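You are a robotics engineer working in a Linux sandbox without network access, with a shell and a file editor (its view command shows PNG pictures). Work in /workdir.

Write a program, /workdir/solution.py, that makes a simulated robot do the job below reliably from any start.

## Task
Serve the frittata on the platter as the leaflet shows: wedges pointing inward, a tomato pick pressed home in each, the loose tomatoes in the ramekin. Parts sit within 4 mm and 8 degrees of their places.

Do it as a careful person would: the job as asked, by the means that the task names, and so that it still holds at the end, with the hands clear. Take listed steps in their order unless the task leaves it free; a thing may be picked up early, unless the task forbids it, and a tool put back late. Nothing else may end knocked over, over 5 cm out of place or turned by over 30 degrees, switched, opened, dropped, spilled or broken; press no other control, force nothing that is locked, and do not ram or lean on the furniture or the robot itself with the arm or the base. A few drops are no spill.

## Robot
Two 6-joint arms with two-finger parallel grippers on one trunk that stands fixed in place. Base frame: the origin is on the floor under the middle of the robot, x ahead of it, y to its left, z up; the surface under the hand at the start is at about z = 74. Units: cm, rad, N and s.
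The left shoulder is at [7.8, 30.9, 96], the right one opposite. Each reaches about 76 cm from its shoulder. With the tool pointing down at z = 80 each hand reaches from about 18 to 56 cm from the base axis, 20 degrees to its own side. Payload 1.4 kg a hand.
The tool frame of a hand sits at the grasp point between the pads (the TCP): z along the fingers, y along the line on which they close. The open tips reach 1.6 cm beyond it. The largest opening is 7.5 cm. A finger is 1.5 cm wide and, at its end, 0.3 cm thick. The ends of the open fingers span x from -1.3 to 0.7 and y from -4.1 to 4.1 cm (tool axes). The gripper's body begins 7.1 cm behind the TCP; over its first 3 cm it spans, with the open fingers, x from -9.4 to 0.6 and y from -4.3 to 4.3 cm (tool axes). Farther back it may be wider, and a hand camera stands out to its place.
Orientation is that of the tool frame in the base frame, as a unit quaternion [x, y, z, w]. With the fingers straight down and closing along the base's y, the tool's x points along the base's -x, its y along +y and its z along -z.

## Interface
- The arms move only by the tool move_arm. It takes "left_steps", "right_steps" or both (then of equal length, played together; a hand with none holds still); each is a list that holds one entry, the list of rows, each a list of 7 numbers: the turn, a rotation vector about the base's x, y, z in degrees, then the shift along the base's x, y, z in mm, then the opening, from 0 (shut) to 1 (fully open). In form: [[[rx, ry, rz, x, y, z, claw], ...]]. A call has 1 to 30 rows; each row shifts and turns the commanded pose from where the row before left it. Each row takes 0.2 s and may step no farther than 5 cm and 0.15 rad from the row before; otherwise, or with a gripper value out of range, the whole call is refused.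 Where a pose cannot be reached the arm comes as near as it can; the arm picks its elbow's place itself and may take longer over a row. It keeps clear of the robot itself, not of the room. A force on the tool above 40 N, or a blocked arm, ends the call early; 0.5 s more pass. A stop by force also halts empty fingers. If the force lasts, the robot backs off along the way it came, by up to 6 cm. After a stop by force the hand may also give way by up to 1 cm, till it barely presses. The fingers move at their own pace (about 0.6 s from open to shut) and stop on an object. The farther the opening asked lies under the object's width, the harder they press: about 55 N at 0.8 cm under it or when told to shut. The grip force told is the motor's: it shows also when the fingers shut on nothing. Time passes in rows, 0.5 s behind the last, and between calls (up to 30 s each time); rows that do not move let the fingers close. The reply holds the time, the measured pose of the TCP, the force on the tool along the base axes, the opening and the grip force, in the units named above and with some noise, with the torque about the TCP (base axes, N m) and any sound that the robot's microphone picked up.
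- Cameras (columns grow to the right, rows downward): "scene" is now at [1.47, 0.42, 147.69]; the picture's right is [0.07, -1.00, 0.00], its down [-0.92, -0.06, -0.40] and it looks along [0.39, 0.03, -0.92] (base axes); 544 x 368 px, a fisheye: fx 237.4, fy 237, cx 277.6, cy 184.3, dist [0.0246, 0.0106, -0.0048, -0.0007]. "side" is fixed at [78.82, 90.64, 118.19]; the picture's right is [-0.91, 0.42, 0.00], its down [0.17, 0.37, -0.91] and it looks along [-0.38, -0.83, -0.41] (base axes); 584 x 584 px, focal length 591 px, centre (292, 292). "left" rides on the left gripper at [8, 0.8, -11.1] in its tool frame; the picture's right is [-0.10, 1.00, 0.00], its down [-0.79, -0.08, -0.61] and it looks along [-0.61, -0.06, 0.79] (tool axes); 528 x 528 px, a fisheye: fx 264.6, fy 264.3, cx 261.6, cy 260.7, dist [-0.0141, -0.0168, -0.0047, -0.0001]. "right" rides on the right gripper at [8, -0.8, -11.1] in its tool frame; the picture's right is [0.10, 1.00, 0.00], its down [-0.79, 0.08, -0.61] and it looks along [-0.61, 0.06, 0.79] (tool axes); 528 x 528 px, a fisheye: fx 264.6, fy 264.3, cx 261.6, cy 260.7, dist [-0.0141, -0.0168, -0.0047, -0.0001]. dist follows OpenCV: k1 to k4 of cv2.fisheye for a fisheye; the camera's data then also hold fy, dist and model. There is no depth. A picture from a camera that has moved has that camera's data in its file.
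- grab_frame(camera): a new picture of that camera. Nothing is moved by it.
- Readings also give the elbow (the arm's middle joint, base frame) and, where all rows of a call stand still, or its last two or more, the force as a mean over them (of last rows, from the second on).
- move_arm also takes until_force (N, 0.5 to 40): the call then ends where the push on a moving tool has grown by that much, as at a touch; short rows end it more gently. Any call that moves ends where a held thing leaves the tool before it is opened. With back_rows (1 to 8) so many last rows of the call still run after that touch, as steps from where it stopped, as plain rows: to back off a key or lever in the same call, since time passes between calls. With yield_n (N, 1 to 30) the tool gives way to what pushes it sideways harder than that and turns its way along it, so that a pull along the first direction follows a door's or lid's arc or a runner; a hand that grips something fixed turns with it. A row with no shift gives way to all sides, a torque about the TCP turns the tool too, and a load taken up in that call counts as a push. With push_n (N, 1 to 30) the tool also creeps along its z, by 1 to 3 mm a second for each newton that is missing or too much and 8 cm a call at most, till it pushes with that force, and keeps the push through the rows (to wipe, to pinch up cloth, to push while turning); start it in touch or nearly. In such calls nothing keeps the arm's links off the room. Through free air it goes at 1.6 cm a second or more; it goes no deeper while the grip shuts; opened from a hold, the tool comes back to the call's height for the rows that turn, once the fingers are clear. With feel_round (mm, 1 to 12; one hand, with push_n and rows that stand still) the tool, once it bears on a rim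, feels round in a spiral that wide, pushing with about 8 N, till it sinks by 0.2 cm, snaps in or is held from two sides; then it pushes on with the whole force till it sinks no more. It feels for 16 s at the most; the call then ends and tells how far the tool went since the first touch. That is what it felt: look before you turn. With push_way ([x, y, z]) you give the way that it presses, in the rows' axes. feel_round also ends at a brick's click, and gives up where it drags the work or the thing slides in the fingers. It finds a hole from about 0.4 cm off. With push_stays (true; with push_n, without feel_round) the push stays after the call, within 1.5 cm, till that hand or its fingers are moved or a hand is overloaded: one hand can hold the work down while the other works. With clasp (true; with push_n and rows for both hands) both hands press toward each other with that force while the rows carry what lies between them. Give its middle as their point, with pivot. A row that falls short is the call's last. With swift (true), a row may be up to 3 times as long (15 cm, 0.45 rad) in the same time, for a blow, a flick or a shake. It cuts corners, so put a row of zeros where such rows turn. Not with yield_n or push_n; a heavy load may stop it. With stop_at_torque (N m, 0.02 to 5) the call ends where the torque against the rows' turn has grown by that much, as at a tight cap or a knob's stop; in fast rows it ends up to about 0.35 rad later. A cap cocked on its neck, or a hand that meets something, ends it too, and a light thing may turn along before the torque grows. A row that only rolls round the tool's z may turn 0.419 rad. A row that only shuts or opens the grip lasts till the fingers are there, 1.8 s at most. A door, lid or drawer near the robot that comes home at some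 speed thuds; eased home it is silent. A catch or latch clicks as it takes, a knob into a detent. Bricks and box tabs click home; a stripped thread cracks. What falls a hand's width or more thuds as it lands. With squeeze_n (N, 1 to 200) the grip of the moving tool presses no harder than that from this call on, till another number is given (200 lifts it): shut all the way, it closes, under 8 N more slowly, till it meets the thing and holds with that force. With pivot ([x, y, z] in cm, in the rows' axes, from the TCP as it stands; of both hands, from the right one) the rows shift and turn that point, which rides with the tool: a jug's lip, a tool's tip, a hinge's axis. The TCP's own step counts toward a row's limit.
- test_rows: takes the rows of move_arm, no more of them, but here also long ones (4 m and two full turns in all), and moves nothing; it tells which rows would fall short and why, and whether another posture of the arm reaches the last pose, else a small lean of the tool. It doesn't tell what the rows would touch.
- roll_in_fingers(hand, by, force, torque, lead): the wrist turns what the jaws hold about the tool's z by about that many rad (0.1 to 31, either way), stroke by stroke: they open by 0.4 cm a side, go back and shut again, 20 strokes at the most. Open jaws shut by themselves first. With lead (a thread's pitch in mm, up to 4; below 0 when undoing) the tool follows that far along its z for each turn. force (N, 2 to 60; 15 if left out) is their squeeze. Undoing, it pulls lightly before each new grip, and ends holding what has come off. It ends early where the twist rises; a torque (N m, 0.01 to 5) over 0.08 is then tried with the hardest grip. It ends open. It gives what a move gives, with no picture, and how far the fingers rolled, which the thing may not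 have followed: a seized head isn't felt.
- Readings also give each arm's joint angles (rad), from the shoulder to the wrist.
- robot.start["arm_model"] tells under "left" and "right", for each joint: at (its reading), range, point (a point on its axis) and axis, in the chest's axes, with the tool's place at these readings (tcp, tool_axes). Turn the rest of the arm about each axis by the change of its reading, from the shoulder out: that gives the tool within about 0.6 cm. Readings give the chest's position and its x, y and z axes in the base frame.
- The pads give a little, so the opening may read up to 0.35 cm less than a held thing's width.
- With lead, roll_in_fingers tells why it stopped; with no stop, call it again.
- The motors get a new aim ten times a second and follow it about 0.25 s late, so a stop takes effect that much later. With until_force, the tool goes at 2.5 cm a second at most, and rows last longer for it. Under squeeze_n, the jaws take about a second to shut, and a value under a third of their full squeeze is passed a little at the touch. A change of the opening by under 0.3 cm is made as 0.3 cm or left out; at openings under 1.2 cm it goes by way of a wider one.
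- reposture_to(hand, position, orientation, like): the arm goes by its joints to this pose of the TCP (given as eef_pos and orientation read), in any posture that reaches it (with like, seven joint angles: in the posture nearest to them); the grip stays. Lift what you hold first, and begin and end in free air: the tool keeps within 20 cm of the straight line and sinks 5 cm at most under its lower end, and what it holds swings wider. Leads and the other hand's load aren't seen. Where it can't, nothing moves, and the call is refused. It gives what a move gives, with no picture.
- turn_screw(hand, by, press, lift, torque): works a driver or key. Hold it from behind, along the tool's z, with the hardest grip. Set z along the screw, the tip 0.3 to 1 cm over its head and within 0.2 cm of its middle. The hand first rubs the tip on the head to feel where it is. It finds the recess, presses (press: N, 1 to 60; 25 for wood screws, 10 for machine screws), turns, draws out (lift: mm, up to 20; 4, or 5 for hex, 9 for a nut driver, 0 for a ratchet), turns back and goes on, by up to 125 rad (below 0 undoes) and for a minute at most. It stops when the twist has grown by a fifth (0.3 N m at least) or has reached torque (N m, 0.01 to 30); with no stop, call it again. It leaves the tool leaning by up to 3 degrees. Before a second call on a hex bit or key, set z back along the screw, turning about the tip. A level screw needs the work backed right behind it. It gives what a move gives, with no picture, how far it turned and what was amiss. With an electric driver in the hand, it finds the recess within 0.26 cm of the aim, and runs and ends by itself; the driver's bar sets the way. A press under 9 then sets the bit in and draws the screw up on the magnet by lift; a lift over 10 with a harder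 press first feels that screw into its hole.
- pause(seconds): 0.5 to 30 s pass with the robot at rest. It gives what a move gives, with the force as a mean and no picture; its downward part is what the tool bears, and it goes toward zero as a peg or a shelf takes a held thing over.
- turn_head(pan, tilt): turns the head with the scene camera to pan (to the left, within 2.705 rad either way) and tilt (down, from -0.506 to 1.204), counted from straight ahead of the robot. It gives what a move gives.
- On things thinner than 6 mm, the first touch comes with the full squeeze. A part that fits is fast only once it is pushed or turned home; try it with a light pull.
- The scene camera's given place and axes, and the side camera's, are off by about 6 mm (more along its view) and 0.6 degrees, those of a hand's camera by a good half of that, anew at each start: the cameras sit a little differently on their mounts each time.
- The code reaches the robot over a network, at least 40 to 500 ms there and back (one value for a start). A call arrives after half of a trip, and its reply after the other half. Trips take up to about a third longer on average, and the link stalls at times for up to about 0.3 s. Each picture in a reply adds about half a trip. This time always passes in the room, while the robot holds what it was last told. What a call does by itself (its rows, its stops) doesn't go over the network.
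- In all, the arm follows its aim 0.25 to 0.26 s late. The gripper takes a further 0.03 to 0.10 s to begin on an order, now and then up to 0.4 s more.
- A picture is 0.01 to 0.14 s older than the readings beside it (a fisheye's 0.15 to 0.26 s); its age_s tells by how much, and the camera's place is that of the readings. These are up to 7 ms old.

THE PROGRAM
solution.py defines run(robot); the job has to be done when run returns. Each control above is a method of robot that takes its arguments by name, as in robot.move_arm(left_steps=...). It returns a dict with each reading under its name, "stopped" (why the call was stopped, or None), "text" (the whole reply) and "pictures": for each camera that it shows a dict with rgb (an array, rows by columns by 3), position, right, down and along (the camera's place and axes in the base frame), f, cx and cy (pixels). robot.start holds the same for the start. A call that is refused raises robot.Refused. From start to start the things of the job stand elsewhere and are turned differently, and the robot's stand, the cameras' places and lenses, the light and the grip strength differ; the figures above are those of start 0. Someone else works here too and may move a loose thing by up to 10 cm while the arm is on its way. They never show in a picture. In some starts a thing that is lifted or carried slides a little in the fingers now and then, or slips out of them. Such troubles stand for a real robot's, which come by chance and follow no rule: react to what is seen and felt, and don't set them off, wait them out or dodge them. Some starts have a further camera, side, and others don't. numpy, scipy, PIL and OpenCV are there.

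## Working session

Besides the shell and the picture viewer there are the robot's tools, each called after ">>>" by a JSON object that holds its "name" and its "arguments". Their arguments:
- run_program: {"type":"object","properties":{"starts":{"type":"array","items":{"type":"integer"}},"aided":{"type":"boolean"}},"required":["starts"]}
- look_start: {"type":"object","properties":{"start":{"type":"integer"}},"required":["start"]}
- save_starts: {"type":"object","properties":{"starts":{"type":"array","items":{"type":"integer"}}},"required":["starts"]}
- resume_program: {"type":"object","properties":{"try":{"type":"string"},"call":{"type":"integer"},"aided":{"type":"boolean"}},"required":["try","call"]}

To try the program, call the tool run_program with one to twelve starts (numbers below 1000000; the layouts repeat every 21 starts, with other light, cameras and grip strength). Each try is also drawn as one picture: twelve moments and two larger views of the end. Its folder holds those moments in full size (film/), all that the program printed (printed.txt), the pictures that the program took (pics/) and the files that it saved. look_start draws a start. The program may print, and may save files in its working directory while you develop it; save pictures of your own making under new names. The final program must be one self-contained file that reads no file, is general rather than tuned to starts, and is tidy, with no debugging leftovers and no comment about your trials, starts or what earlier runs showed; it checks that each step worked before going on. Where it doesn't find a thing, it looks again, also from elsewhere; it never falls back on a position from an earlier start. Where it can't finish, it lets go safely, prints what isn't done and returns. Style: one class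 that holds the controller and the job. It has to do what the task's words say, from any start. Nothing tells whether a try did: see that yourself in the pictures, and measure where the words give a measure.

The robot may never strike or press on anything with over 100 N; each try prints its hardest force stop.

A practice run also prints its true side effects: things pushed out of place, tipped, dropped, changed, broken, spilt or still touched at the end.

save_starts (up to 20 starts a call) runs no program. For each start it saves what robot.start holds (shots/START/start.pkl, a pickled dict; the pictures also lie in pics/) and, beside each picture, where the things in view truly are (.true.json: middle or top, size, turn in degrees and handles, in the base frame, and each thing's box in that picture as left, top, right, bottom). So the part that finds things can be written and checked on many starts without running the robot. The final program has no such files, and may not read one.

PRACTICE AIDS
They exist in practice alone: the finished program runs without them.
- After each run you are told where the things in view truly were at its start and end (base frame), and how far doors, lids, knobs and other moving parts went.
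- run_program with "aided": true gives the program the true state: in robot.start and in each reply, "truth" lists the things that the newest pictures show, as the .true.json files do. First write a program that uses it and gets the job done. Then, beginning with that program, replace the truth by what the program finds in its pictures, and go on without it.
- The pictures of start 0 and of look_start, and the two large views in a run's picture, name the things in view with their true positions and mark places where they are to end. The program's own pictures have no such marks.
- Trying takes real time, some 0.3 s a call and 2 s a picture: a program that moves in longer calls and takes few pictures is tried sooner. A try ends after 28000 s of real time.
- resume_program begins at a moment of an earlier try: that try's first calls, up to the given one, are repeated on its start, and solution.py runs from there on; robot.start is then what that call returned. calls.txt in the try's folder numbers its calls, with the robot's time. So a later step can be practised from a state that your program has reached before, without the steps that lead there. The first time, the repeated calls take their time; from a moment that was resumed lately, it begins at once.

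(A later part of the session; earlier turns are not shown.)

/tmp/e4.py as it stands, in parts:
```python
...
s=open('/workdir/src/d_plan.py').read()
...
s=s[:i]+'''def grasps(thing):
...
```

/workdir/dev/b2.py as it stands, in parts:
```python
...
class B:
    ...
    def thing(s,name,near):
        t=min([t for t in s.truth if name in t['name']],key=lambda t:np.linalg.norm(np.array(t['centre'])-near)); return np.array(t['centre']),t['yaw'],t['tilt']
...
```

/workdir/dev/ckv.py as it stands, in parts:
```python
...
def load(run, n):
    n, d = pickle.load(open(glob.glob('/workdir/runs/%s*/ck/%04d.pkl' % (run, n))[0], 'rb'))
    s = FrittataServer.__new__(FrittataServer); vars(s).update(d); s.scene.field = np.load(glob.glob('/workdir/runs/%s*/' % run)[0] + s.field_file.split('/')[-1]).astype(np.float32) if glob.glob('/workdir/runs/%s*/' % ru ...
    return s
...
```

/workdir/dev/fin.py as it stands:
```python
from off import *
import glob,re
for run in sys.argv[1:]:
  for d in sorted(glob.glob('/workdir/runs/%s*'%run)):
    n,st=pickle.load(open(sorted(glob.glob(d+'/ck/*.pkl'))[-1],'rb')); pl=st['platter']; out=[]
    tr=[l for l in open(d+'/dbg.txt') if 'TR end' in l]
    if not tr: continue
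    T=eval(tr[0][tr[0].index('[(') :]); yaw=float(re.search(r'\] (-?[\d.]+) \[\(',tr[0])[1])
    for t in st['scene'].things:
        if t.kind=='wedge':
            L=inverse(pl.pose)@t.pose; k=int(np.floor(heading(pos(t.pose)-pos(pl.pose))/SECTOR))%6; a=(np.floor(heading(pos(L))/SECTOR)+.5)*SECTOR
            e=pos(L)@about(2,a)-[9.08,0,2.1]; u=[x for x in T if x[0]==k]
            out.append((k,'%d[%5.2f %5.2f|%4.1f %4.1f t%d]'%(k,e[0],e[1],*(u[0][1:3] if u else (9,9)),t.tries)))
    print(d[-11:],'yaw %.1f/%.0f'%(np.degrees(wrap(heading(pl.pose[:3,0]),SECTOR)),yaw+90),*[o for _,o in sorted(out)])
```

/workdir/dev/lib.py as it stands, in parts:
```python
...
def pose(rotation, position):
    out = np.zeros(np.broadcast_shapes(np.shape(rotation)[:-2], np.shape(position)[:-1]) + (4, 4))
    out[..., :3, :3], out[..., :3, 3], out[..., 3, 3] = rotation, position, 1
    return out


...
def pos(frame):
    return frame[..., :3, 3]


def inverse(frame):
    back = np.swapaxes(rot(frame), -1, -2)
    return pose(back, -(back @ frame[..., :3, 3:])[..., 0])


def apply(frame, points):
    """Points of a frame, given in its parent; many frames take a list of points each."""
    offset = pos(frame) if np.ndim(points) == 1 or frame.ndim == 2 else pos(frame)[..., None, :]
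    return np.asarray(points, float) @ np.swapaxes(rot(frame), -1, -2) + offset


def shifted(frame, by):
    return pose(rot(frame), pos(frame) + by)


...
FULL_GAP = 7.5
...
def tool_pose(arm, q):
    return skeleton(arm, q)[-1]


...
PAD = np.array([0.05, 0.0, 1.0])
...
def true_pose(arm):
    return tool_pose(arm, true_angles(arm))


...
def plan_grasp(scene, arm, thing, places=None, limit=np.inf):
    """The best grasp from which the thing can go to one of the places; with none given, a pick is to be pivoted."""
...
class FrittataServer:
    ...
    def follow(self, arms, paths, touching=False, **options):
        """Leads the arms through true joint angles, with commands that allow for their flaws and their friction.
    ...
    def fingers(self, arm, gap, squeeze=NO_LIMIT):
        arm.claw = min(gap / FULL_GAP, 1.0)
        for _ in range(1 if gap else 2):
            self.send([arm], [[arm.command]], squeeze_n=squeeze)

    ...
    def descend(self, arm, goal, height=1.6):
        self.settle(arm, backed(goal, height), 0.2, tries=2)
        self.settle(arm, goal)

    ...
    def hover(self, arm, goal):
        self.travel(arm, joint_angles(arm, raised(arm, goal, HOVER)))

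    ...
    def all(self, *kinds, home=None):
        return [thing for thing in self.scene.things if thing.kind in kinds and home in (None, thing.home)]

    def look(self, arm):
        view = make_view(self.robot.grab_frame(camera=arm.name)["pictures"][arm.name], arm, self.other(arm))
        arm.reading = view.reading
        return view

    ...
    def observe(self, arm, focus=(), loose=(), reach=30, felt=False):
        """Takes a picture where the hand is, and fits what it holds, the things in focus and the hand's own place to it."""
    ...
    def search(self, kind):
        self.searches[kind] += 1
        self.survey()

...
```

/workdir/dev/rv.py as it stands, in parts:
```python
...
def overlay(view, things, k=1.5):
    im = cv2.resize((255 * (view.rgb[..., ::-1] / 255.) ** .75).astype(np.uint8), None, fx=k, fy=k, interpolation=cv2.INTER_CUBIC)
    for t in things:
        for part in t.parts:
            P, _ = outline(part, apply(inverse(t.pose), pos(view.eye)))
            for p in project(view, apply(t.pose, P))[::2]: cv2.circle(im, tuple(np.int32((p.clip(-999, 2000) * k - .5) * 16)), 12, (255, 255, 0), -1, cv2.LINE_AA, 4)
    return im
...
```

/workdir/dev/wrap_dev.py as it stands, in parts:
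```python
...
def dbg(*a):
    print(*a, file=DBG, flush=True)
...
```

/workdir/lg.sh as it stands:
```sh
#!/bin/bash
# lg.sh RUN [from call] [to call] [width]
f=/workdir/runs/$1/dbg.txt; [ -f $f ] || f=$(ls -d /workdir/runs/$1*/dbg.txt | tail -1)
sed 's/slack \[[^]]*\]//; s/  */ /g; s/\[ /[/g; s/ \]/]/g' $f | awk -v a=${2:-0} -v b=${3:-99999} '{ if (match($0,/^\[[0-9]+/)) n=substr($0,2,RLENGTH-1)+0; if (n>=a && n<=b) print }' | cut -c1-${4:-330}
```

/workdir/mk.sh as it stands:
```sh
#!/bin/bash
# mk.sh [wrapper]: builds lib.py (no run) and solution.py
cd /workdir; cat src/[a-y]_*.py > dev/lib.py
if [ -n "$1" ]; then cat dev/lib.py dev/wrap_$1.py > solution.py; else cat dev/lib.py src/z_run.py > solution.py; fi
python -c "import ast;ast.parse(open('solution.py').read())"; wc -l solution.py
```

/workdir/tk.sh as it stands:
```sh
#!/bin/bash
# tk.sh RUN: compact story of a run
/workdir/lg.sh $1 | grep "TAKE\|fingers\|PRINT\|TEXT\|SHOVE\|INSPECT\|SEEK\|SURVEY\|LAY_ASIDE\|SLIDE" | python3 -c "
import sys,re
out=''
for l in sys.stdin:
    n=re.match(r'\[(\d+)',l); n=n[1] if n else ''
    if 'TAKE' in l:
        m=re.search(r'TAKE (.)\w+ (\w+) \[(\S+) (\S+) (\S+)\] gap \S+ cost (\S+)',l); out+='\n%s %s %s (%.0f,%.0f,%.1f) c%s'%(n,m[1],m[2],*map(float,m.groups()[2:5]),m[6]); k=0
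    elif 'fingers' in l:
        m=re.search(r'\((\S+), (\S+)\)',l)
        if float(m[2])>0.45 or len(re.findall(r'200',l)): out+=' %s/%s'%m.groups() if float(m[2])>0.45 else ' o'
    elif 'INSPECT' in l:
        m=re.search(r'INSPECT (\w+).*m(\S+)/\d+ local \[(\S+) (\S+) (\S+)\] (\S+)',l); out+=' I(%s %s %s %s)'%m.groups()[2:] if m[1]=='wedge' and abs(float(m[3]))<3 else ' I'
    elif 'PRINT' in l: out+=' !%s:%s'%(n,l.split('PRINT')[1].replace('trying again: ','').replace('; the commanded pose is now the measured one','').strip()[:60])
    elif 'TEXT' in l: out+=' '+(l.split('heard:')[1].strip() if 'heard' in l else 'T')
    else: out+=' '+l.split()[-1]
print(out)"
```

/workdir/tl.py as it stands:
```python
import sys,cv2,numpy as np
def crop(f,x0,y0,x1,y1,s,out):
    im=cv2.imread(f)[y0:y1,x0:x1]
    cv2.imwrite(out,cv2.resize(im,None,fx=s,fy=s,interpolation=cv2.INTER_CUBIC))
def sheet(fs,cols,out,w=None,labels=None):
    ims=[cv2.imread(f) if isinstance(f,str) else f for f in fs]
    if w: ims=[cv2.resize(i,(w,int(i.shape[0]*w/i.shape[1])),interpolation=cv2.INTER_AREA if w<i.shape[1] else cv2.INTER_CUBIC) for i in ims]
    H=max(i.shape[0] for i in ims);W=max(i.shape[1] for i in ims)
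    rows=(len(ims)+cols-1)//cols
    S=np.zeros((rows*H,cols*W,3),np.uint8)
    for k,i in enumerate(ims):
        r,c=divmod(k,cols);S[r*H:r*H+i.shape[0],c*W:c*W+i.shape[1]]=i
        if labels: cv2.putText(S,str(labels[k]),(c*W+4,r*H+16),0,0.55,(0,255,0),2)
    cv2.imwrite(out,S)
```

```bash
cd /workdir/dev; python fin.py 051; cd ..; ./tk.sh 051_start39
```

```text
051_start28 yaw -2.8/-3 0[ 0.03 -0.00|-0.1  0.2 t1] 1[-0.01  0.09| 0.0  0.4 t0] 2[-0.05  0.14| 0.2  0.3 t0] 3[-0.12  0.18|-0.0  0.1 t2] 4[-0.10 -0.06|-0.1 -0.1 t1] 5[-0.03  0.11|-0.2  0.1 t1]
051_start29 yaw -2.7/-2 0[-0.02 -0.07|-0.1 -0.0 t0] 1[-0.12  0.07|-0.1  0.1 t1] 2[-0.21 -0.01|-0.1 -0.0 t1] 3[-0.10  0.06|-0.0 -0.0 t1] 4[-0.01 -0.09|-0.1 -0.3 t1] 5[-0.02  0.12|-0.1  0.0 t1]
/051_start3 yaw 1.0/1 0[ 0.05 -0.08| 0.1  0.1 t0] 1[-0.24  0.09|-0.2  0.2 t2] 2[-0.09  0.02| 0.1 -0.1 t1] 3[-0.05 -0.01| 0.0 -0.2 t0] 4[ 0.22 -0.01| 0.1 -0.1 t2] 5[-0.01  0.01|-0.2  0.0 t0]
051_start30 yaw -1.1/-1 0[ 0.05  0.12|-0.0  0.2 t0] 1[ 0.05 -0.02| 0.0  0.1 t0] 2[ 0.02  0.14| 0.1  0.3 t0] 3[-0.07 -0.17| 0.0 -0.1 t0] 4[ 0.11 -0.11| 0.1 -0.1 t0] 5[-0.08 -0.10|-0.1 -0.1 t2]
051_start35 yaw 0.2/0 0[ 0.00 -0.02|-0.2  0.0 t0] 1[-0.12 -0.18|-0.2  0.0 t2] 2[-0.14  0.15|-0.0  0.1 t0] 3[-0.04  0.14|-0.0  0.1 t0] 4[ 0.05  0.11| 0.0  0.0 t0] 5[-0.21  0.06|-0.3 -0.0 t1]
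051_start37 yaw -0.8/-1 0[ 0.13  0.11| 0.1  0.2 t0] 1[-0.16 -0.01|-0.2  0.2 t3] 2[-0.05 -0.01| 0.0 -0.0 t0] 3[-0.08 -0.07| 0.0 -0.1 t0] 4[ 0.04 -0.14| 0.0 -0.1 t0] 5[-0.15  0.09|-0.2  0.1 t1]
051_start39 yaw -1.6/-1 0[ 0.02 -0.01|-0.0  0.0 t0] 1[ 0.05  0.12| 0.1  0.2 t0] 2[ 0.07  0.06| 0.1  0.0 t0] 3[-0.04  0.14|-0.0  0.0 t0] 4[-0.08 -0.16|-0.2 -0.2 t1] 5[-0.04  0.07|-0.1  0.0 t0]
/051_start4 yaw 1.3/1 0[ 0.10  0.01| 0.1  0.1 t0] 1[ 0.13  0.07| 0.1  0.1 t1] 2[ 0.03  0.11| 0.0  0.1 t1] 3[-0.19  0.03|-0.2  0.0 t0] 4[-0.19 -0.01|-0.2 -0.1 t1] 5[-0.13  0.01|-0.2  0.0 t2]
051_start40 yaw 1.4/2 0[ 0.04 -0.03|-0.1  0.0 t1] 1[-0.07 -0.11|-0.1 -0.0 t2] 2[-0.26 -0.02|-0.1 -0.1 t1] 3[ 0.04  0.25| 0.0  0.1 t1] 4[ 0.05  0.22| 0.0  0.1 t1] 5[ 0.09 -0.04|-0.1 -0.1 t1]
/051_start5 yaw -3.0/-3 0[ 0.21 -0.00| 0.1  0.2 t1] 1[ 0.08 -0.10| 0.0  0.1 t1] 2[-0.15 -0.18|-0.1 -0.1 t6] 3[-0.18 -0.03|-0.2 -0.2 t2] 4[-0.08 -0.10|-0.2 -0.1 t1] 5[ 0.09  0.08|-0.0  0.2 t0]
 SURVEY
48 r tomato (34,-15,75.2) c1.5 2.34/1.5 LAY_ASIDE
63 r pick (36,-1,75.2) c2.1 2.3/3.2 LAY_ASIDE SLIDE_PLATTER 0.38/30.1 T !97:the hand is not on the rim SLIDE_PLATTER 0.54/30.6
113 r ramekin (69,-23,74.0) c0.0 0.45/3.3 0.38/24.1 I
136 r tomato (29,-20,75.2) c0.0 2.34/1.6
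153 r tomato (37,-36,75.2) c0.0 2.27/2.8
170 r tomato (39,-42,75.2) c1.5 2.3/1.9
187 r tomato (76,-24,75.2) c1.5 I
192 r tomato (76,-24,75.2) c1.6 o 1.95/1.6
218 l wedge (35,18,75.3) c1.3 5.06/2.0 4.8/13.7 I(0.08 0.07 -0.01 0)
242 l wedge (43,29,76.5) c1.1 5.06/2.3 4.8/13.3 I(-0.02 0.02 -0. -0)
265 l wedge (55,31,76.5) c1.1 5.06/2.2 4.8/13.2 I(0.09 0.03 -0.01 -0)
288 l wedge (45,40,76.5) c0.5 5.06/2.8 4.9/8.7 T !298:stopped in row 10 (left hand): the held thing left the tool SEEK
304 l wedge (45,38,76.5) c2.2 5.02/3.7 4.86/9.8 I(-0.13 -0.02 -0.01 -1)
327 l wedge (60,22,76.5) c0.4 I
331 l wedge (60,22,76.5) c0.4 T 5.02/3.2 4.86/8.8 I(-0.09 -0.02 -0.01 1)
353 l wedge (61,46,75.3) c3.2 T 3.42/1.5 3.17/12.6 I(-0.05 0.01 0.01 -0)
379 r pick (55,-38,75.2) c0.1 2.3/3.3 2.18/17.7 snap I(-0.03 -0.06 -0.03 -0)
427 r pick (65,-36,75.2) c1.0 2.3/3.3 2.18/17.5 snap I(0.06 0.06 -0.01 1)
475 r pick (48,-44,75.2) c0.4 2.3/2.7 2.18/16.9 snap I(-0.02 0.06 -0.03 0)
522 r pick (35,-22,75.2) c1.6 2.3/3.0 2.18/17.5 snap I(0.06 0.03 -0.04 1)
565 r pick (48,-31,75.2) c3.2 2.3/3.1 2.18/18.1 snap I(0.23 -0.1 -0. 0)
613 l wedge (42,-9,76.1) c2.5 3.74/6.7 3.65/13.3 I(-0.13 -0.12 -0.01 -0)
637 r pick (27,-28,75.2) c3.9 2.62/2.8 LAY_ASIDE
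655 r pick (35,-40,75.2) c0.3 2.3/3.9 2.18/17.7 snap I(-0.01 0.11 -0.02 -0) I !707:the frittata is served
```

```bash
cd /workdir; ./lg.sh 051_start39 186 218 330; sed -n 195,215p runs/051_start39/calls.txt | cut -c1-260
```

```text
[187 462s] obs r | ramekin [42.54 0.51 74.78] 58.3 d[0. 0. 0. 0. 0. 0.] m0.88/51 true [42.6, 0.5, 76.5] -36.0/0 | tomato [42.48 -1.26 76.39] -10.0 d[0. -0. -0. -0.02 -0.02 0.] m0.88/32 true [42.6, -1.3, 76.4] 90.0/6
[187 462s] STEP 8 {'ramekin': 1, 'tomato': 2, 'wedge': 0, 'pick': 0} 0 real 633
[187 462s] TAKE right tomato [76.19 -24.18 75.19] gap 3.9 cost 1.5 ybt [20. -8. 53.] at [0. -0. 0.2] 
[192 477s] INSPECT tomato d [-0. -0. 0. 0.07 0.01 -0.] m1.00/72 local [34.53 -23.94 1.2] 32 platter [42.39 0.68 74.] -1.5 elev [49, 45]
[192 477s] STEP 9 {'ramekin': 1, 'tomato': 3, 'wedge': 0, 'pick': 0} 0 real 645
[192 477s] TAKE right tomato [76.26 -24.17 75.19] gap 3.9 cost 1.6 ybt [20. -8. 53.] at [0. -0. 0.2] I
[194 484s] obs r | tomato [76.26 -24.17 75.19] 0.0 d[0. 0. 0. 0. 0. 0.] m1.00/36 true [76.4, -23.9, 75.2] 176.0/0
[195 487s] settle r 1 [0.11 -0.16 0.08]
[197 492s] settle r 2 [0.06 -0.02 0.14]
[198 494s] fingers 2.32 (2.34, 0.1)
[199 494s] fingers 2.84 (2.82, 0.1)
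[200 495s] fingers 2.24 (2.24, 0.0)
[201 496s] fingers 2.74 (2.72, 0.1)
[202 497s] fingers 2.14 (2.14, 0.0)
[203 498s] fingers 2.64 (2.62, 0.1)
[204 500s] fingers 2.04 (2.02, 0.0)
[205 500s] fingers 2.52 (2.53, 0.0)
[206 501s] fingers 1.95 (1.95, 1.6)
[207 501s] obs r | tomato [76.65 -24.42 75.18] 0.0 d[0. -0. 0. 0.38 -0.25 -0.01] m0.71/21 true [76.4, -24.0, 75.0] 176.0/4
[208 504s] SET_DOWN
[208 504s] release [40.79 0.55 77.26] -27.4 gap 3.8 cost 2.0
[211 515s] obs r | ramekin [42.54 0.51 74.78] 58.3 d[0. 0. 0. 0. 0. 0.] m0.82/68 true [42.6, 0.5, 76.5] -36.0/0 | HELD [0.23 -0.07 1.41] at [40.68 0.4 81.63] d[0. 0. 0. 0. 0. 0.] m1.00/10 b53 true [40.7, 0.4, 81.8] 146.0/44
[211 515s] release [40.79 0.55 77.26] -27.4 gap 3.8 cost 1.3
[213 518s] obs r | ramekin [42.54 0.51 74.78] 58.3 d[0. 0. 0. 0. 0. 0.] m0.77/61 true [42.6, 0.5, 76.5] -36.0/0 | HELD [0.23 -0.07 1.41] at [40.84 0.59 78.88] d[0. 0. 0. 0. 0. 0.] m0.00/0 b53 true [40.9, 0.6, 79.0] 146.0/44
[214 521s] settle r 1 [-0.02 0.02 0.05]
[215 524s] settle r 0 [0.04 -0.06 -0.14]
[216 525s] fingers 3.75 (3.78, 0.0)
[218 528s] obs r | ramekin [42.54 0.51 74.78] 58.3 d[0. 0. 0. 0. 0. 0.] m0.86/70 true [42.6, 0.5, 76.5] -36.0/0 | tomato [40.68 0.63 76.39] -27.4 d[-0. -0. 0. -0.11 0.08 -0.] m0.67/30 true [40.7, 0.6, 76.2] 146.0/44
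[218 528s] STEP 10 {'ramekin': 1, 'tomato': 3, 'wedge': 0, 'pick': 0} 0 real 688
[218 528s] TAKE left wedge [34.86 18.46 75.3] gap 6.4 cost 1.3 ybt [11. -0. 34.] at [4.17 -0. 0.3] 
[218 528s] PARK
195 486.6 s move_arm
196 489.2 s move_arm
197 491.9 s move_arm
198 493.6 s move_arm
199 494.4 s move_arm
200 495.4 s move_arm
201 496.4 s move_arm
202 497.4 s move_arm
203 498.5 s move_arm
204 499.5 s move_arm
205 500.5 s move_arm
206 501.3 s move_arm
207 501.4 s grab_frame
208 504.3 s move_arm
209 511.4 s move_arm
210 515.0 s move_arm
211 515.1 s grab_frame
212 518.2 s move_arm
213 518.3 s grab_frame
214 521.2 s move_arm
215 523.9 s move_arm
```

```bash
cd /workdir; cat ov.py; python ov.py 051_start39 194 207; cd dev; python - <<'EOF'
import pickle,numpy as np
np.set_printoptions(precision=2,suppress=True,linewidth=200)
from lib import *
f=open('/workdir/runs/051_start39/follow.pkl','rb'); R=[]
try:
    while 1: R.append(pickle.load(f))
except EOFError: pass
n,d=pickle.load(open('/workdir/runs/051_start39/ck/0192.pkl','rb')); arm=d['right']
for r in R:
    if 190<=r['n']<=209:
        print(r['n'],r['hand'],r['rows'],'F',r['F'],'goal',apply(tool_pose(arm,r['goal']),PAD),'got',apply(tool_pose(arm,r['t1']),PAD),'dq',(r['goal']-r['t1'])*1e3,'q',r['q1'])
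EOF
```

```text
import sys,glob,cv2
from tl import sheet
run=sorted(glob.glob('runs/%s*'%sys.argv[1]))[-1]; o=dict(x.split('=') for x in sys.argv[2:] if '=' in x); ns=[int(x) for x in sys.argv[2:] if '=' not in x]
fs=[f for n in ns for f in glob.glob(run+'/ov/%04d_*'%n)]; x0,y0,x1,y1=eval(o.get('c','(100,40,700,640)'))
sheet([cv2.imread(f)[y0:y1,x0:x1] for f in fs],int(o.get('n',3)),'v/a.png',w=int(o.get('w',500)),labels=[f.split('/')[-1][:-4] for f in fs])
192 right 22 F [6.4, 0.3, -1.0] goal [ 76.05 -23.59  79.85] got [ 76.19 -23.5   80.03] dq [ -2.51  -7.14  21.28 -13.39   5.5   -1.25] q [0.06 1.27 0.5  0.38 0.18 0.29]
194 right 6 F [-9.4, 0.2, 0.7] goal [ 76.19 -23.97  76.98] got [ 76.08 -23.8   76.9 ] dq [ -3.9    5.3  -13.72   7.82   4.9   -4.05] q [0.06 1.31 0.53 0.31 0.19 0.3 ]
195 right 6 F [4.6, 0.8, -0.6] goal [ 76.26 -24.17  75.39] got [ 76.19 -24.01  75.25] dq [-3.51  0.02 -4.69  3.23  3.91 -1.15] q [0.05 1.36 0.51 0.29 0.19 0.3 ]
196 right 6 F [-0.5, -0.5, -0.6] goal [ 76.22 -24.17  75.25] got [ 76.21 -24.15  75.25] dq [-0.37 -0.8   3.01 -3.95 -0.07 -1.16] q [0.05 1.36 0.5  0.29 0.18 0.31]
207 right 6 F [12.6, 0.5, -0.9] goal [ 76.4  -24.38  80.06] got [ 76.35 -24.38  79.58] dq [ -0.13 -12.41  10.83  -5.71  -0.26  -2.83] q [0.05 1.28 0.49 0.38 0.19 0.31]
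208 right 41 F [0.7, 0.2, -0.9] goal [40.9   0.62 82.2 ] got [40.82  0.61 82.17] dq [-2.9   1.63 -4.04  1.45  4.82 -1.32] q [ 0.71  0.8   1.03  1.12 -0.07 -0.69]
```

View /workdir/v/a.png

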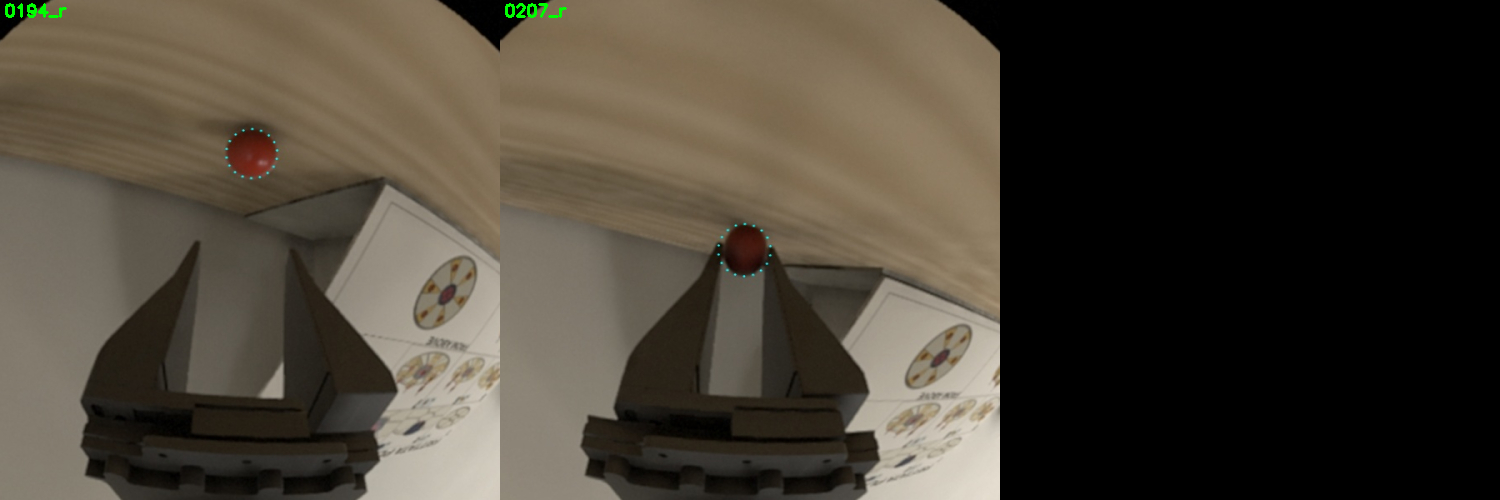

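```bash
cd /workdir; python - <<'EOF'
import glob,re,collections
rows=[]
for f in sorted(glob.glob('runs/04[4-9]_*/dbg.txt')+glob.glob('runs/05*/dbg.txt')):
    L=open(f).read().split('\n')
    for i,l in enumerate(L):
        if 'TAKE' in l and ' tomato ' in l:
            seq=[];ob=''
            for m in L[i+1:i+30]:
                if 'STEP' in m or 'SET_DOWN' in m or 'LAY_ASIDE' in m: break
                g=re.search(r'fingers (\S+).*\((\S+), (\S+)\)',m)
                if g: seq.append(tuple(map(float,g.groups())))
                if seq and 'obs' in m: ob=re.search(r'd\[(.*?)\]',m)[1].split()[3:]
            if seq: rows.append((f.split('/')[1],re.match(r'\[(\d+)',l)[1],re.search(r'gap (\S+)',l)[1],re.search(r'ybt \[(.*?)\]',l)[1],seq,ob))
print(len(rows))
c=collections.Counter((r[4][0][1],r[4][0][2]>1.1) for r in rows); print(sorted(c.items()))
import numpy as np
F=np.array([r[4][-1][2] for r in rows]); print(np.percentile(F,[0,10,50,90,99,100]))
for r in rows:
    if len(r[4])>1 or r[4][0][2]>3.5: print(r)
EOF
grep -h -m1 -A8 '"salad tomato"' shots/0/pics/*scene*.true.json | head -30; grep -l "broken" runs/*/printed.txt 2>/dev/null | head
```

```text
123
[((2.2, True), 1), ((2.27, True), 1), ((2.28, True), 2), ((2.29, True), 14), ((2.3, False), 1), ((2.3, True), 19), ((2.31, True), 9), ((2.32, True), 11), ((2.33, True), 21), ((2.34, False), 1), ((2.34, True), 26), ((2.35, False), 3), ((2.35, True), 10), ((2.36, True), 2), ((2.38, False), 1), ((2.39, False), 1)]
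[1.2   1.6   2.2   3.38  9.302 9.8  ]
('049_start0', '185', '3.9', '50.  0. 15.', [(2.34, 2.35, 1.0), (2.07, 2.18, 9.5)], ['0.17', '-0.04', '-0.'])
('049_start10', '204', '3.9', '10.  0. 38.', [(2.33, 2.39, 0.2), (2.11, 2.01, 2.8)], ['0.', '0.', '0.'])
('049_start13', '155', '3.9', '100.   0.  15.', [(2.34, 2.3, 0.0), (2.02, 2.02, 5.5)], ['0.16', '-0.06', '-0.'])
('049_start2', '146', '3.9', '30.  0. 15.', [(2.34, 2.38, 0.9), (2.1, 2.2, 9.8)], ['-0.04', '0.13', '-0.'])
('050_start7', '206', '3.9', '30.  0. 15.', [(2.26, 2.3, 3.6)], ['0.02', '0.03', '-0.'])
('050_start7', '307', '3.9', ' 0.  0. 30.', [(2.28, 2.3, 3.6)], ['0.01', '0.33', '-0.'])
('051_start35', '165', '3.9', '-60.   0.  23.', [(2.26, 2.2, 8.6)], ['0.', '0.', '0.'])
('051_start37', '227', '3.9', '30. -8. 53.', [(2.25, 2.3, 3.6)], ['0.21', '0.46', '-0.'])
('051_start39', '192', '3.9', '20. -8. 53.', [(2.32, 2.34, 0.1), (2.84, 2.82, 0.1), (2.24, 2.24, 0.0), (2.74, 2.72, 0.1), (2.14, 2.14, 0.0), (2.64, 2.62, 0.1), (2.04, 2.02, 0.0), (2.52, 2.53, 0.0), (1.95, 1.95, 1.6)], ['0.38', '-0.25', '-0.01'])
('051_start40', '175', '3.9', ' 0.  0. 15.', [(2.34, 2.35, 1.0), (2.85, 2.86, 0.0), (2.18, 2.24, 5.1)], ['0.06', '-0.19', '-0.'])
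('051_start5', '248', '3.9', '-90.   0.  42.', [(2.34, 2.35, 0.9), (2.85, 2.86, 0.0), (2.18, 2.24, 5.1)], ['0.11', '-0.27', '0.'])
{"time_s": 0.0, "things": [{"name": "serving platter", "centre": [56.5, 1.0, 74.8], "size": [29.4, 29.4, 1.6], "yaw": -90.0, "tilt": 0, "foot_top_z": [74.0, 75.6], "box": [248, 98, 326, 160]}, {"name": "salad ramekin", "centre": [66.4, -20.9, 75.7], "size": [8.6, 8.6, 3.4], "yaw": -93.0, "tilt": 0, "foot_top_z": [74.0, 77.4], "box": [332, 100, 354, 120]}, {"name": "salad tomato", "centre": [32.6, 2.7, 75.2], "size": [2.4, 2.4, 2.4], "yaw": 36.0, "tilt": 0, "foot_top_z": [74.0, 76.4]}, {"name": "salad tomato", "centre": [58.1, -42.7, 75.2], "size": [2.4, 2.4, 2.4], "yaw": -22.0, "tilt": 0, "foot_top_z": [74.0, 76.4]}, {"name": "salad tomato", "centre": [44.0, -23.8, 75.8], "size": [2.4, 2.4, 2.4], "yaw": 71.0, "tilt": 31, "foot_top_z": [73.9, 77.8]}, {"name": "salad tomato", "centre": [34.3, -22.5, 75.2], "size": [2.4, 2.4, 2.4], "yaw": -154.0, "tilt": 0, "foot_top_z": [74.0, 76.4]}, {"name": "frittata wedge", "centre": [59.6, 46.8, 75.3], "size": [8.8, 5.1, 2.6], "yaw": -39.0, "tilt": 0, "foot_top_z": [74.0, 76.6], "box": [167, 107, 188, 126]}, {"name": "frittata wedge", "centre": [36.0, 16.8, 75.3], "size": [8.8, 5.1, 2.6], "yaw": 3.0, "tilt": 0, "foot_top_z": [74.0, 76.6], "box": [230, 159, 246, 186]}, {"name": "frittata wedge", "centre": [47.2, 22.0, 76.5], "size": [8.8, 5.1, 2.6], "yaw": 0.0, "tilt": 0, "foot_top_z": [75.2, 77.8], "box": [222, 130, 236, 154]}, {"name": "frittata wedge", "centre": [44.1, 40.5, 76.5], "size": [8.8, 5.1, 2.6], "yaw": 3.0, "tilt": 0, "foot_top_z": [75.2, 77.8], "box": [173, 136, 188, 160]}, {"name": "frittata wedge", "centre": [60.4, 30.0, 76.5], "size": [8.8, 5.1, 2.6], "yaw": 180.0, "tilt": 0, "foot_top_z":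 [75.2, 77.8], "box": [205, 103, 219, 124]}, {"name": "frittata wedge", "centre": [50.1, 31.3, 76.5], "size": [8.8, 5.1, 2.6], "yaw": 103.0, "tilt": 0, "foot_top_z": [75.2, 77.8], "box": [193, 129, 217, 144]}, {"name": "tomato pick", "centre": [36.0, -4.1, 75.2], "size": [2.7, 2.7, 7.6], "yaw": 122.0, "tilt": 105, "foot_top_z": [73.0, 77.5], "box": [289, 169, 306, 182]}, {"name": "tomato pick", "centre": [74.5, -30.0, 75.2], "size": [2.7, 2.7, 7.6], "yaw": -27.0, "tilt": 105, "foot_top_z": [73.0, 77.5], "box": [357, 95, 364, 104]}, {"name": "tomato pick", "centre": [31.9, -41.7, 75.2], "size": [2.7, 2.7, 7.6], "yaw": -117.0, "tilt": 105, "foot_top_z": [73.0, 77.5], "box": [396, 188, 411, 201]}, {"name": "tomato pick", "centre": [45.3, -43.2, 75.2], "size": [2.7, 2.7, 7.6], "yaw": 87.0, "tilt": 105, "foot_top_z": [73.0, 77.5], "box": [392, 156, 409, 165]}]}
```

```bash
cd /workdir; cat rs.sh; ls runs/051_start39/ck | head -20; ls dev | tr '\n' ' '; grep -l "squeeze_n" dev/*.py | head -30
```

```text
#!/bin/bash
# rs.sh RUN CALL [steps] [fails] [script]
cd /workdir; f=$(ls -d runs/$1*/ck/$(printf %04d $2).pkl); echo "{\"resume\":\"/workdir/$f\",\"steps\":${3:-200},\"fails\":${4:-2},\"script\":\"$5\"}" > dev/cfg.json; cat dev/cfg.json; ./mk.sh dev
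0048.pkl
0063.pkl
0081.pkl
0097.pkl
0113.pkl
0136.pkl
0153.pkl
0170.pkl
0187.pkl
0192.pkl
0218.pkl
0242.pkl
0265.pkl
0288.pkl
0298.pkl
0327.pkl
0331.pkl
0353.pkl
0379.pkl
0427.pkl
M0.pkl __pycache__ a1.py b1.py b2.py base0.py c1.pkl c1.py c2.py c3.py c4.py c5.pkl c5.py c6.py c7.py cal_005_start0.pkl cal_005_start2.pkl cfg.json ckv.py f1.py f2.py f3.py fg.py fin.py fl0.pkl fl1.pkl fl10.pkl fl2.pkl fl3.pkl fl4.pkl fl5.pkl fl6.pkl fl7.pkl fl8.pkl fl9.pkl fls.py fo.py fo2.py g1.py g2.py g3.py g4.py g5.py geo.py h0.npy h1.npy h1.py h10.npy h11.npy h12.npy h13.npy h14.npy h15.npy h16.npy h17.npy h18.npy h19.npy h2.npy h3.npy h4.npy h5.npy h6.npy h7.npy h8.npy h9.npy k1.py k10.py k11.py k12.py k13.py k14.py k15.py k15r.py k16.py k16r.py k17.py k18.py k18r.py k2.py k3.py k4.py k5.py k6.py k7.py k8.py k9.py kin.py leaf1.npy leaf2.npy lib.py lib_old.py m1.pkl m1.py m2.py m3.py m4.py mp.py o1.py o2.py o3.py o4.py o5.py o6.py occ28.npy occ9.npy off.py p1.py p10.py p11.py p12.py p2.py p3.py p4.py p5.py p6.py p7.py p8.py p9.py pr.py r1.py r15.pkl r16.npy r18.npy r2.py r3.py reg.py reg2.py reg3.py rnd.py rv.py s1.py s10.py s2.py s3.py s4.py s40.py s41.py s42.py s43.py s44.py s45.py s46.py s47.py s5.py s6.py s7.py s8.py s9.py sv.py sy2.py sym.py t1.py t15.py t15b.py t2.py t3.py t4.py t5.py t6.py t7.py t8.py t9.py truecam.py tt.py vis0.py vis1.py w0.pkl w1.pkl w10.pkl w11.pkl w12.pkl w13.pkl w14.pkl w15.pkl w16.pkl w17.pkl w18.pkl w19.pkl w2.pkl w3.pkl w4.pkl w5.pkl w6.pkl w7.pkl w8.pkl w9.pkl wrap_dev.py wrap_survey.py wt.py dev/b2.py
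dev/lib.py
dev/lib_old.py
dev/s40.py
dev/s41.py
dev/s42.py
```

```bash
cd /workdir; cat dev/s40.py dev/s41.py dev/s42.py | cut -c1-260; ls dev/s4[3-7].py; head -c 1500 dev/s43.py
```

```text
arm = s.right
def raw(gap, squeeze=None, n=1):
    arm.claw = gap / FULL_GAP; out = []
    for _ in range(n):
        t = s.robot.clock; s.send([arm], [[arm.command]], **({'squeeze_n': squeeze} if squeeze else {}))
        out.append('%.2f/%.1f(%.1f)' % (arm.gap, s.reply['right_gripper_force'], s.robot.clock - t))
    return ' '.join(out)
def go(kind, used):
    gs = [g for g in (plan_grasp(s.scene, arm, t, choice(t.pose[None])) for t in but(s.all(kind), *used)) if g]
    g = min(gs, key=lambda g: g.cost); used.append(g.thing)
    arm.claw = g.gap / FULL_GAP; s.hover(arm, g.tool); p = g.thing.pose; s.observe(arm, [g.thing], [g.thing]); s.descend(arm, shifted(g.tool, pos(g.thing.pose) - pos(p)))
used = []
go('pick', used)
for target, sq in [(0, 1), (0, 2), (0, 3), (0, 5), (2.3, 21), (2.25, 21), (2.2, 21), (2.1, 21), (2.2, 3), (2.2, 1), (2.0, 3), (2.0, 1)]:
    for start in (3.9, 3.1, 3.55, 3.0, 3.72):
        raw(start, 21); dbg('PICK', target, sq, start, raw(target, sq, 3))
raw(4, 21); s.rise(arm)
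for target, sq in [(0, 1), (2.25, 21), (2.2, 1), (0, 3)]:
    go('tomato', used)
    for start in (3.9, 3.1, 3.55, 3.0, 3.72, 3.9, 3.3, 3.8):
        raw(start, 21); dbg('TOM', target, sq, start, raw(target, sq, 3))
    raw(3.9, 21); s.rise(arm)
def raw(gap, squeeze=None, n=1):
    arm.claw = gap / FULL_GAP; out = []
    for _ in range(n):
        t = s.robot.clock; s.send([arm], [[arm.command]], **({'squeeze_n': squeeze} if squeeze else {}))
        out.append('%.2f/%.1f(%.1f)' % (arm.gap, s.reply[arm.name + '_gripper_force'], s.robot.clock - t))
    return ' '.join(out)
def go(kind, used):
    gs = [g for g in (plan_grasp(s.scene, arm, t, choice(t.pose[None])) for t in but(s.all(kind), *used) if not on_its_side(t)) if g]
    g = min(gs, key=lambda g: g.cost); used.append(g.thing)
    arm.claw = g.gap / FULL_GAP; s.hover(arm, g.tool); p = g.thing.pose; s.observe(arm, [g.thing], [g.thing]); s.descend(arm, shifted(g.tool, pos(g.thing.pose) - pos(p))); dbg('AT', kind, pos(p), g.width)
    return g
used = []; arm = s.right
for target in (2.3, 2.2, 0.5, 0.15):
    for start in (3.9, 3.1, 3.55, 3.0, 2.72):
        dbg('AIR', target, start, raw(start, 200), '|', raw(target, 200, 2))
for g in (3.0, 2.9, 2.8, 2.7, 2.6, 2.5, 2.4, 2.3, 2.2, 2.1, 2.0): dbg('STEP', g, raw(g, 200))
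for target in (2.3, 2.25, 2.2):
    go('tomato', used)
    for start in (3.9, 3.1, 3.55, 3.0, 3.72, 3.9, 3.3, 3.8, 2.8, 2.7):
        dbg('TOM', target, start, raw(start, 200), '|', raw(target, 200, 2))
    raw(3.9, 200); s.rise(arm)
arm = s.left
g = go('wedge', used)
for sq in (3, 3, 3, 8, 3, 10, 3, 12, 3, 15, 3, 20, 3):
    dbg('WEDGE', sq, raw(0, sq, 2), '|', raw(g.width + 1))
s.rise(arm)
g = go('wedge', used)
for i in range(25):
    dbg('WEDGE', raw(0, 3, 2), '|', raw(g.width + 0.6 + 0.03 * i))
s.rise(arm)
def raw(gap, squeeze=None, n=1):
    arm.claw = max(gap, 0) / FULL_GAP; out = []
    for _ in range(n):
        t = s.robot.clock; s.send([arm], [[arm.command]], **({'squeeze_n': squeeze} if squeeze else {}))
        out.append('%.2f/%.1f(%.1f)%s' % (arm.gap, s.reply[arm.name + '_gripper_force'], s.robot.clock - t, '!' if s.reply['stopped'] else ''))
    return ' '.join(out)
def close(by): return raw(arm.gap - round(by, 1) + 0.02, 200)
def touch(w):
    out = close(arm.gap - w + 0.03)
    while s.reply[arm.name + '_gripper_force'] < 1 and arm.gap > max(w - 0.7, 0.35): out += ' ' + close(0.3)
    return out
def go(kind, used, test=lambda o: o.widths > 1):
    global grasps
    import sys
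    G = plan_grasp.__globals__; old = G['grasps']
    def only(t):
        o = old(t); o.costs = np.where(test(o), o.costs, np.inf); return o
    G['grasps'] = only
    gs = [g for g in (plan_grasp(s.scene, arm, t, choice(t.pose[None])) for t in but(s.all(kind), *used) if not on_its_side(t)) if g]
    G['grasps'] = old
    g = min(gs, key=lambda g: g.cost); used.append(g.thing)
    arm.claw = g.gap / FULL_GAP; s.hover(arm, g.tool); p = g.thing.pose; s.observe(arm, [g.thing], [g.thing]); s.descend(arm, shifted(g.tool, pos(g.thing.pose) - pos(p))); dbg('AT', kind, pos(p), g.width)
    return g
used = []; arm = s.right
for k in range(2):
    go('tomato', used)
    for i in range(16):
        dbg('TOM', touch(2.3), '|', raw(0, 3, 1 + (i < 4)), '|', raw(3.1 + 0.05 * i, 200))
    s.rise(arm)
go('pick', used)
for i in range(16):
    dbg('PICK', touch(2.3), '|', raw(0, 3), raw(0, 21), raw(0, 3), raw(0, 21), '|', raw(3.1 + 0.05 * i, 200))
s.rise(arm)
for test, w in ((lambda o: o.widths < 0.3, 0.15), (lambda o: (o.widths > 0.3) & (o.widths < 1), 0.5)):
    g = go('pick', used, test)
    for sq in (0, 0, 3, 3, 3, 10, 10, 21, 21):
        dbg('STICK', sq, touch(w), '|', raw(0, sq, 2) if sq else '', '|', raw(1.3, 200))
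    s.rise(arm); s.observe(arm, [], [])
    dbg('PIC', s.robot.n)
arm = s.left
g = go('wedge', used)
for i in range(14):
    dbg('WEDGE', touch(g.width - 0.1), '|', raw(0, 5), '|', raw(g.width + 0.8 + 0.03 * i, 200))
w = arm.gap - 1.2
touch(g.width - 0.1); raw(0, 3); w = arm.gap
for d in np.arange(0.1, 1.0, 0.1):
    raw(w + 0.8, 200); dbg('WEDGE %.1f' % d, close(arm.gap - w + d), raw(arm.claw * FULL_GAP, None, 2))
raw(w + 1.2, 200); s.rise(arm)
dev/s43.py
dev/s44.py
dev/s45.py
dev/s46.py
dev/s47.py
arm = s.right
q0 = np.array([0.7, 0.83, 1.13, 0.61, 0.58, 0.58])
best = []
for yaw in np.arange(-0.3, 0.9, 0.03):
    q = q0.copy(); q[0] = yaw
    T = tool_pose(arm, q); T = shifted(T, (TABLE + 1.5 - apply(T, FINGERTIP)[2]) * UP)
    best.append((float(room_around(s.scene, apply(T, [FINGERTIP]) + 3 * UP)[0] + clearance(s.scene, arm, joint_angles(arm, shifted(T, 2 * UP))[None], 0.0)[0]), yaw, T))
_, yaw, T = max(best, key=lambda b: b[0]); s.say('spot', _, yaw, pos(T))
arm.claw = 0.0
tip = np.array([0.2, 0, 1.6])
def show(tag):
    dq = arm.command - arm.reading; tw = twist_to(tool_pose(arm, arm.reading), tool_pose(arm, arm.command))
    s.say(tag, s.reply['right_ft_force'], apply(true_pose(arm), tip), 'dq', dq, 'dev %.2f %.1f' % (norm(tw[:3]), norm(tw[3:])), 'q', arm.reading)
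def down():
    s.hover(arm, T); s.line(arm, T); s.line(arm, shifted(T, -1.5 * UP), touching=True); show('touch')
def press(force, rows=(0.25, 0.5, 0.75, 1, 1, 1)):
    give = jacobian(arm, arm.reading, tip)[:3].T @ (-force * UP) / STIFFNESS
    return s.send([arm], [[arm.command + give * step for step in rows]])
down()
for i in range(12):
    ok = press(2.5); show('press')
    if not ok: break
s.relax([arm]); s.rise(arm)
down()
for f in (8, 14, 20, 26):
    r = s.robot.move_arm(right_steps=[[[0] * 6 + [0.0]] * 10], push_n=f, push_way=[0, 0, -1]); s.take(r); show('push %d' % f)
s.take(s.robot.move_arm(right_steps=[[[0, 0, 0, 0, 0, 20, 0.0]] * 3])); show('up')
```

```bash
cd /workdir; cat > dev/s50.py <<'EOF'
arm = s.right
def tz(tag):
    s.robot.grab_frame(camera='right'); dbg(tag, [(u['centre'], u['size']) for u in s.robot.truth if u['name'] == 'salad tomato' and u['centre'][0] > 70])
t = [t for t in s.all('tomato') if t.pose[0, 3] > 70][0]
g = plan_grasp(s.scene, arm, t)
arm.claw = g.gap / FULL_GAP; s.hover(arm, g.tool); p = g.thing.pose; s.observe(arm, [g.thing], []); s.descend(arm, shifted(g.tool, pos(g.thing.pose) - pos(p)))
tz('before'); dbg(s.reply['text'])
s.fingers(arm, 2.32); dbg(s.reply['text']); tz('after')
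EOF
./rs.sh 051_start39 192 1 1 /workdir/dev/s50.py
```

```text
{"resume":"/workdir/runs/051_start39/ck/0192.pkl","steps":1,"fails":1,"script":"/workdir/dev/s50.py"}
2482 solution.py
```

>>> {"name": "resume_program", "arguments": {"try": "051_start39", "call": 192, "aided": true}}

```text
start 39: the program ran to its end; ended at 494 s after 8 calls; force stops 0; side effects: fp tomato2 broken; picture: runs/052_start39/film.png
truly, at the start (base frame, cm): serving platter middle [56.5, 1.0, 74.8], turned -90.0 degrees; salad ramekin middle [68.8, -23.0, 75.7], turned -91.0 degrees; salad tomato middle [36.9, -35.8, 75.2], turned -111.0 degrees; salad tomato middle [29.2, -19.8, 75.2], turned 104.0 degrees; salad tomato middle [76.4, -23.9, 75.2], turned 176.0 degrees; salad tomato middle [34.7, -14.5, 75.2], turned 100.0 degrees; frittata wedge middle [44.9, 40.5, 76.5], turned -99.0 degrees; frittata wedge middle [34.8, 18.4, 75.3], turned 12.0 degrees; frittata wedge middle [42.5, 28.7, 76.5], turned -41.0 degrees; frittata wedge middle [60.4, 45.8, 75.3], turned -153.0 degrees; frittata wedge middle [54.9, 30.9, 76.5], turned 91.0 degrees; frittata wedge middle [60.4, 22.0, 76.5], turned 180.0 degrees; tomato pick middle [55.1, -38.1, 75.2], turned -97.0 degrees; tomato pick middle [64.7, -35.3, 75.2], turned -121.0 degrees; tomato pick middle [48.2, -43.4, 75.2], turned 14.0 degrees; tomato pick middle [35.7, -1.2, 75.2], turned 166.0 degrees
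truly, at the end (base frame, cm): serving platter middle [42.6, 0.6, 74.8], turned -91.0 degrees; salad ramekin middle [42.6, 0.5, 76.5], turned -36.0 degrees; salad tomato middle [44.5, 0.4, 76.4], turned -121.0 degrees; salad tomato middle [42.6, 2.2, 76.4], turned 130.0 degrees; salad tomato middle [76.4, -23.9, 75.0], turned 176.0 degrees; salad tomato middle [42.6, -1.3, 76.4], turned 90.0 degrees; frittata wedge middle [44.9, 40.5, 76.5], turned -99.0 degrees; frittata wedge middle [34.8, 18.4, 75.3], turned 12.0 degrees; frittata wedge middle [42.5, 28.7, 76.5], turned -41.0 degrees; frittata wedge middle [60.4, 45.8, 75.3], turned -153.0 degrees; frittata wedge middle [54.9, 30.9, 76.5], turned 91.0 degrees; frittata wedge middle [60.4, 22.0, 76.5], turned 180.0 degrees; tomato pick middle [55.1, -38.1, 75.2], turned -97.0 degrees; tomato pick middle [64.7, -35.3, 75.2], turned -121.0 degrees; tomato pick middle [48.2, -43.4, 75.2], turned 14.0 degrees; tomato pick middle [35.4, -21.9, 75.2], turned 19.0 degrees
calls 200 [1, 3, 0] 0 real 13
```

```bash
cd /workdir; cat runs/052_start39/dbg.txt | cut -c1-260 | grep -v "^left_\|^chest\|^head"
```

```text
[194 483s]   obs r slack [ 2.28 -0.76 -0.36 -0.06  0.68 -0.27] | tomato [ 76.26 -24.17  75.19] 0.0 d[0. 0. 0. 0. 0. 0.] m1.00/36 true [76.4, -23.9, 75.2] 176.0/0
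[196 489s]   settle r 2 [-0.   -0.01  0.27]
[197 492s]   settle r 1 [ 0.07 -0.07  0.01]
before [([76.4, -23.9, 75.2], [2.4, 2.4, 2.4])]
clock: 491.6
right_eef_pos: [75.5, -24.58, 77.74]
right_orientation: [-0.196, 0.854, 0.024, 0.481]
right_ft_force: [-3.6, 0.9, -0.8]
right_wrist_torque: [0.0, -0.02, -0.02]
right_finger_gap: 3.9
right_gripper_force: 0.0
right_joint angles: [0.051, 1.351, 0.0, 0.757, 0.04, 1.381, -0.298]
right_elbow: [33.71, -28.61, 101.79]
right joints allow a turn about the tool's z of: [2.269, -1.745]
[199 494s]   fingers 2.32 (2.34, 0.0)
clock: 493.5
right_eef_pos: [75.52, -24.6, 77.76]
right_orientation: [-0.197, 0.854, 0.025, 0.482]
right_ft_force: [-4.0, 1.1, -1.1]
right_mean force: [-3.85, 0.34, -0.04]
right_wrist_torque: [0.0, 0.0, -0.01]
right_finger_gap: 2.34
right_gripper_force: 0.0
right_joint angles: [0.051, 1.351, 0.0, 0.756, 0.04, 1.381, -0.298]
right_elbow: [33.7, -28.59, 101.69]
right joints allow a turn about the tool's z of: [2.269, -1.745]
after [([76.4, -23.9, 75.0], [2.4, 2.4, 2.4])]
```

```bash
cd /workdir; cat > dev/s50.py <<'EOF'
arm = s.right
def tz(tag):
    s.robot.grab_frame(camera='right'); dbg(tag, [(u['centre'], u['tilt']) for u in s.robot.truth if u['name'] == 'salad tomato' and u['centre'][0] > 70], s.reply['right_eef_pos'])
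t = [t for t in s.all('tomato') if t.pose[0, 3] > 70][0]
g = plan_grasp(s.scene, arm, t)
arm.claw = g.gap / FULL_GAP; s.hover(arm, g.tool); p = g.thing.pose; s.observe(arm, [g.thing], []); s.descend(arm, shifted(g.tool, pos(g.thing.pose) - pos(p)))
tz('before'); s.overlay(s.look(arm), 'r')
for k in range(3):
    s.fingers(arm, 2.72); s.fingers(arm, 2.32); tz('two-stage')
    s.fingers(arm, 3.9)
s.fingers(arm, 2.72); s.fingers(arm, 2.32); s.observe(arm, [t], [t], 12, felt=True); dbg('held', pos(inverse(true_pose(arm)) @ t.pose)); s.fingers(arm, 3.9)
for k in range(3):
    s.fingers(arm, 2.32, 3); tz('limit 3')
    s.fingers(arm, 3.9)
for k in range(3):
    s.fingers(arm, 2.32); tz('direct')
    s.fingers(arm, 3.9)
EOF
./rs.sh 051_start39 192 1 1 /workdir/dev/s50.py
```

```text
{"resume":"/workdir/runs/051_start39/ck/0192.pkl","steps":1,"fails":1,"script":"/workdir/dev/s50.py"}
2482 solution.py
```

>>> {"name": "resume_program", "arguments": {"try": "051_start39", "call": 192, "aided": true}}

```text
start 39: the program ran to its end; ended at 526 s after 43 calls; force stops 0; side effects: fp tomato2 broken; picture: runs/053_start39/film.png
truly, at the start (base frame, cm): serving platter middle [56.5, 1.0, 74.8], turned -90.0 degrees; salad ramekin middle [68.8, -23.0, 75.7], turned -91.0 degrees; salad tomato middle [36.9, -35.8, 75.2], turned -111.0 degrees; salad tomato middle [29.2, -19.8, 75.2], turned 104.0 degrees; salad tomato middle [76.4, -23.9, 75.2], turned 176.0 degrees; salad tomato middle [34.7, -14.5, 75.2], turned 100.0 degrees; frittata wedge middle [44.9, 40.5, 76.5], turned -99.0 degrees; frittata wedge middle [34.8, 18.4, 75.3], turned 12.0 degrees; frittata wedge middle [42.5, 28.7, 76.5], turned -41.0 degrees; frittata wedge middle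 [60.4, 45.8, 75.3], turned -153.0 degrees; frittata wedge middle [54.9, 30.9, 76.5], turned 91.0 degrees; frittata wedge middle [60.4, 22.0, 76.5], turned 180.0 degrees; tomato pick middle [55.1, -38.1, 75.2], turned -97.0 degrees; tomato pick middle [64.7, -35.3, 75.2], turned -121.0 degrees; tomato pick middle [48.2, -43.4, 75.2], turned 14.0 degrees; tomato pick middle [35.7, -1.2, 75.2], turned 166.0 degrees
truly, at the end (base frame, cm): serving platter middle [42.6, 0.6, 74.8], turned -91.0 degrees; salad ramekin middle [42.6, 0.5, 76.5], turned -36.0 degrees; salad tomato middle [44.5, 0.4, 76.4], turned -121.0 degrees; salad tomato middle [42.6, 2.2, 76.4], turned 130.0 degrees; salad tomato middle [76.5, -24.3, 75.0], turned 177.0 degrees; salad tomato middle [42.6, -1.3, 76.4], turned 90.0 degrees; frittata wedge middle [44.9, 40.5, 76.5], turned -99.0 degrees; frittata wedge middle [34.8, 18.4, 75.3], turned 12.0 degrees; frittata wedge middle [42.5, 28.7, 76.5], turned -41.0 degrees; frittata wedge middle [60.4, 45.8, 75.3], turned -153.0 degrees; frittata wedge middle [54.9, 30.9, 76.5], turned 91.0 degrees; frittata wedge middle [60.4, 22.0, 76.5], turned 180.0 degrees; tomato pick middle [55.1, -38.1, 75.2], turned -97.0 degrees; tomato pick middle [64.7, -35.3, 75.2], turned -121.0 degrees; tomato pick middle [48.2, -43.4, 75.2], turned 14.0 degrees; tomato pick middle [35.4, -21.9, 75.2], turned 19.0 degrees
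calls 235 [1, 3, 0] 0 real 39
```

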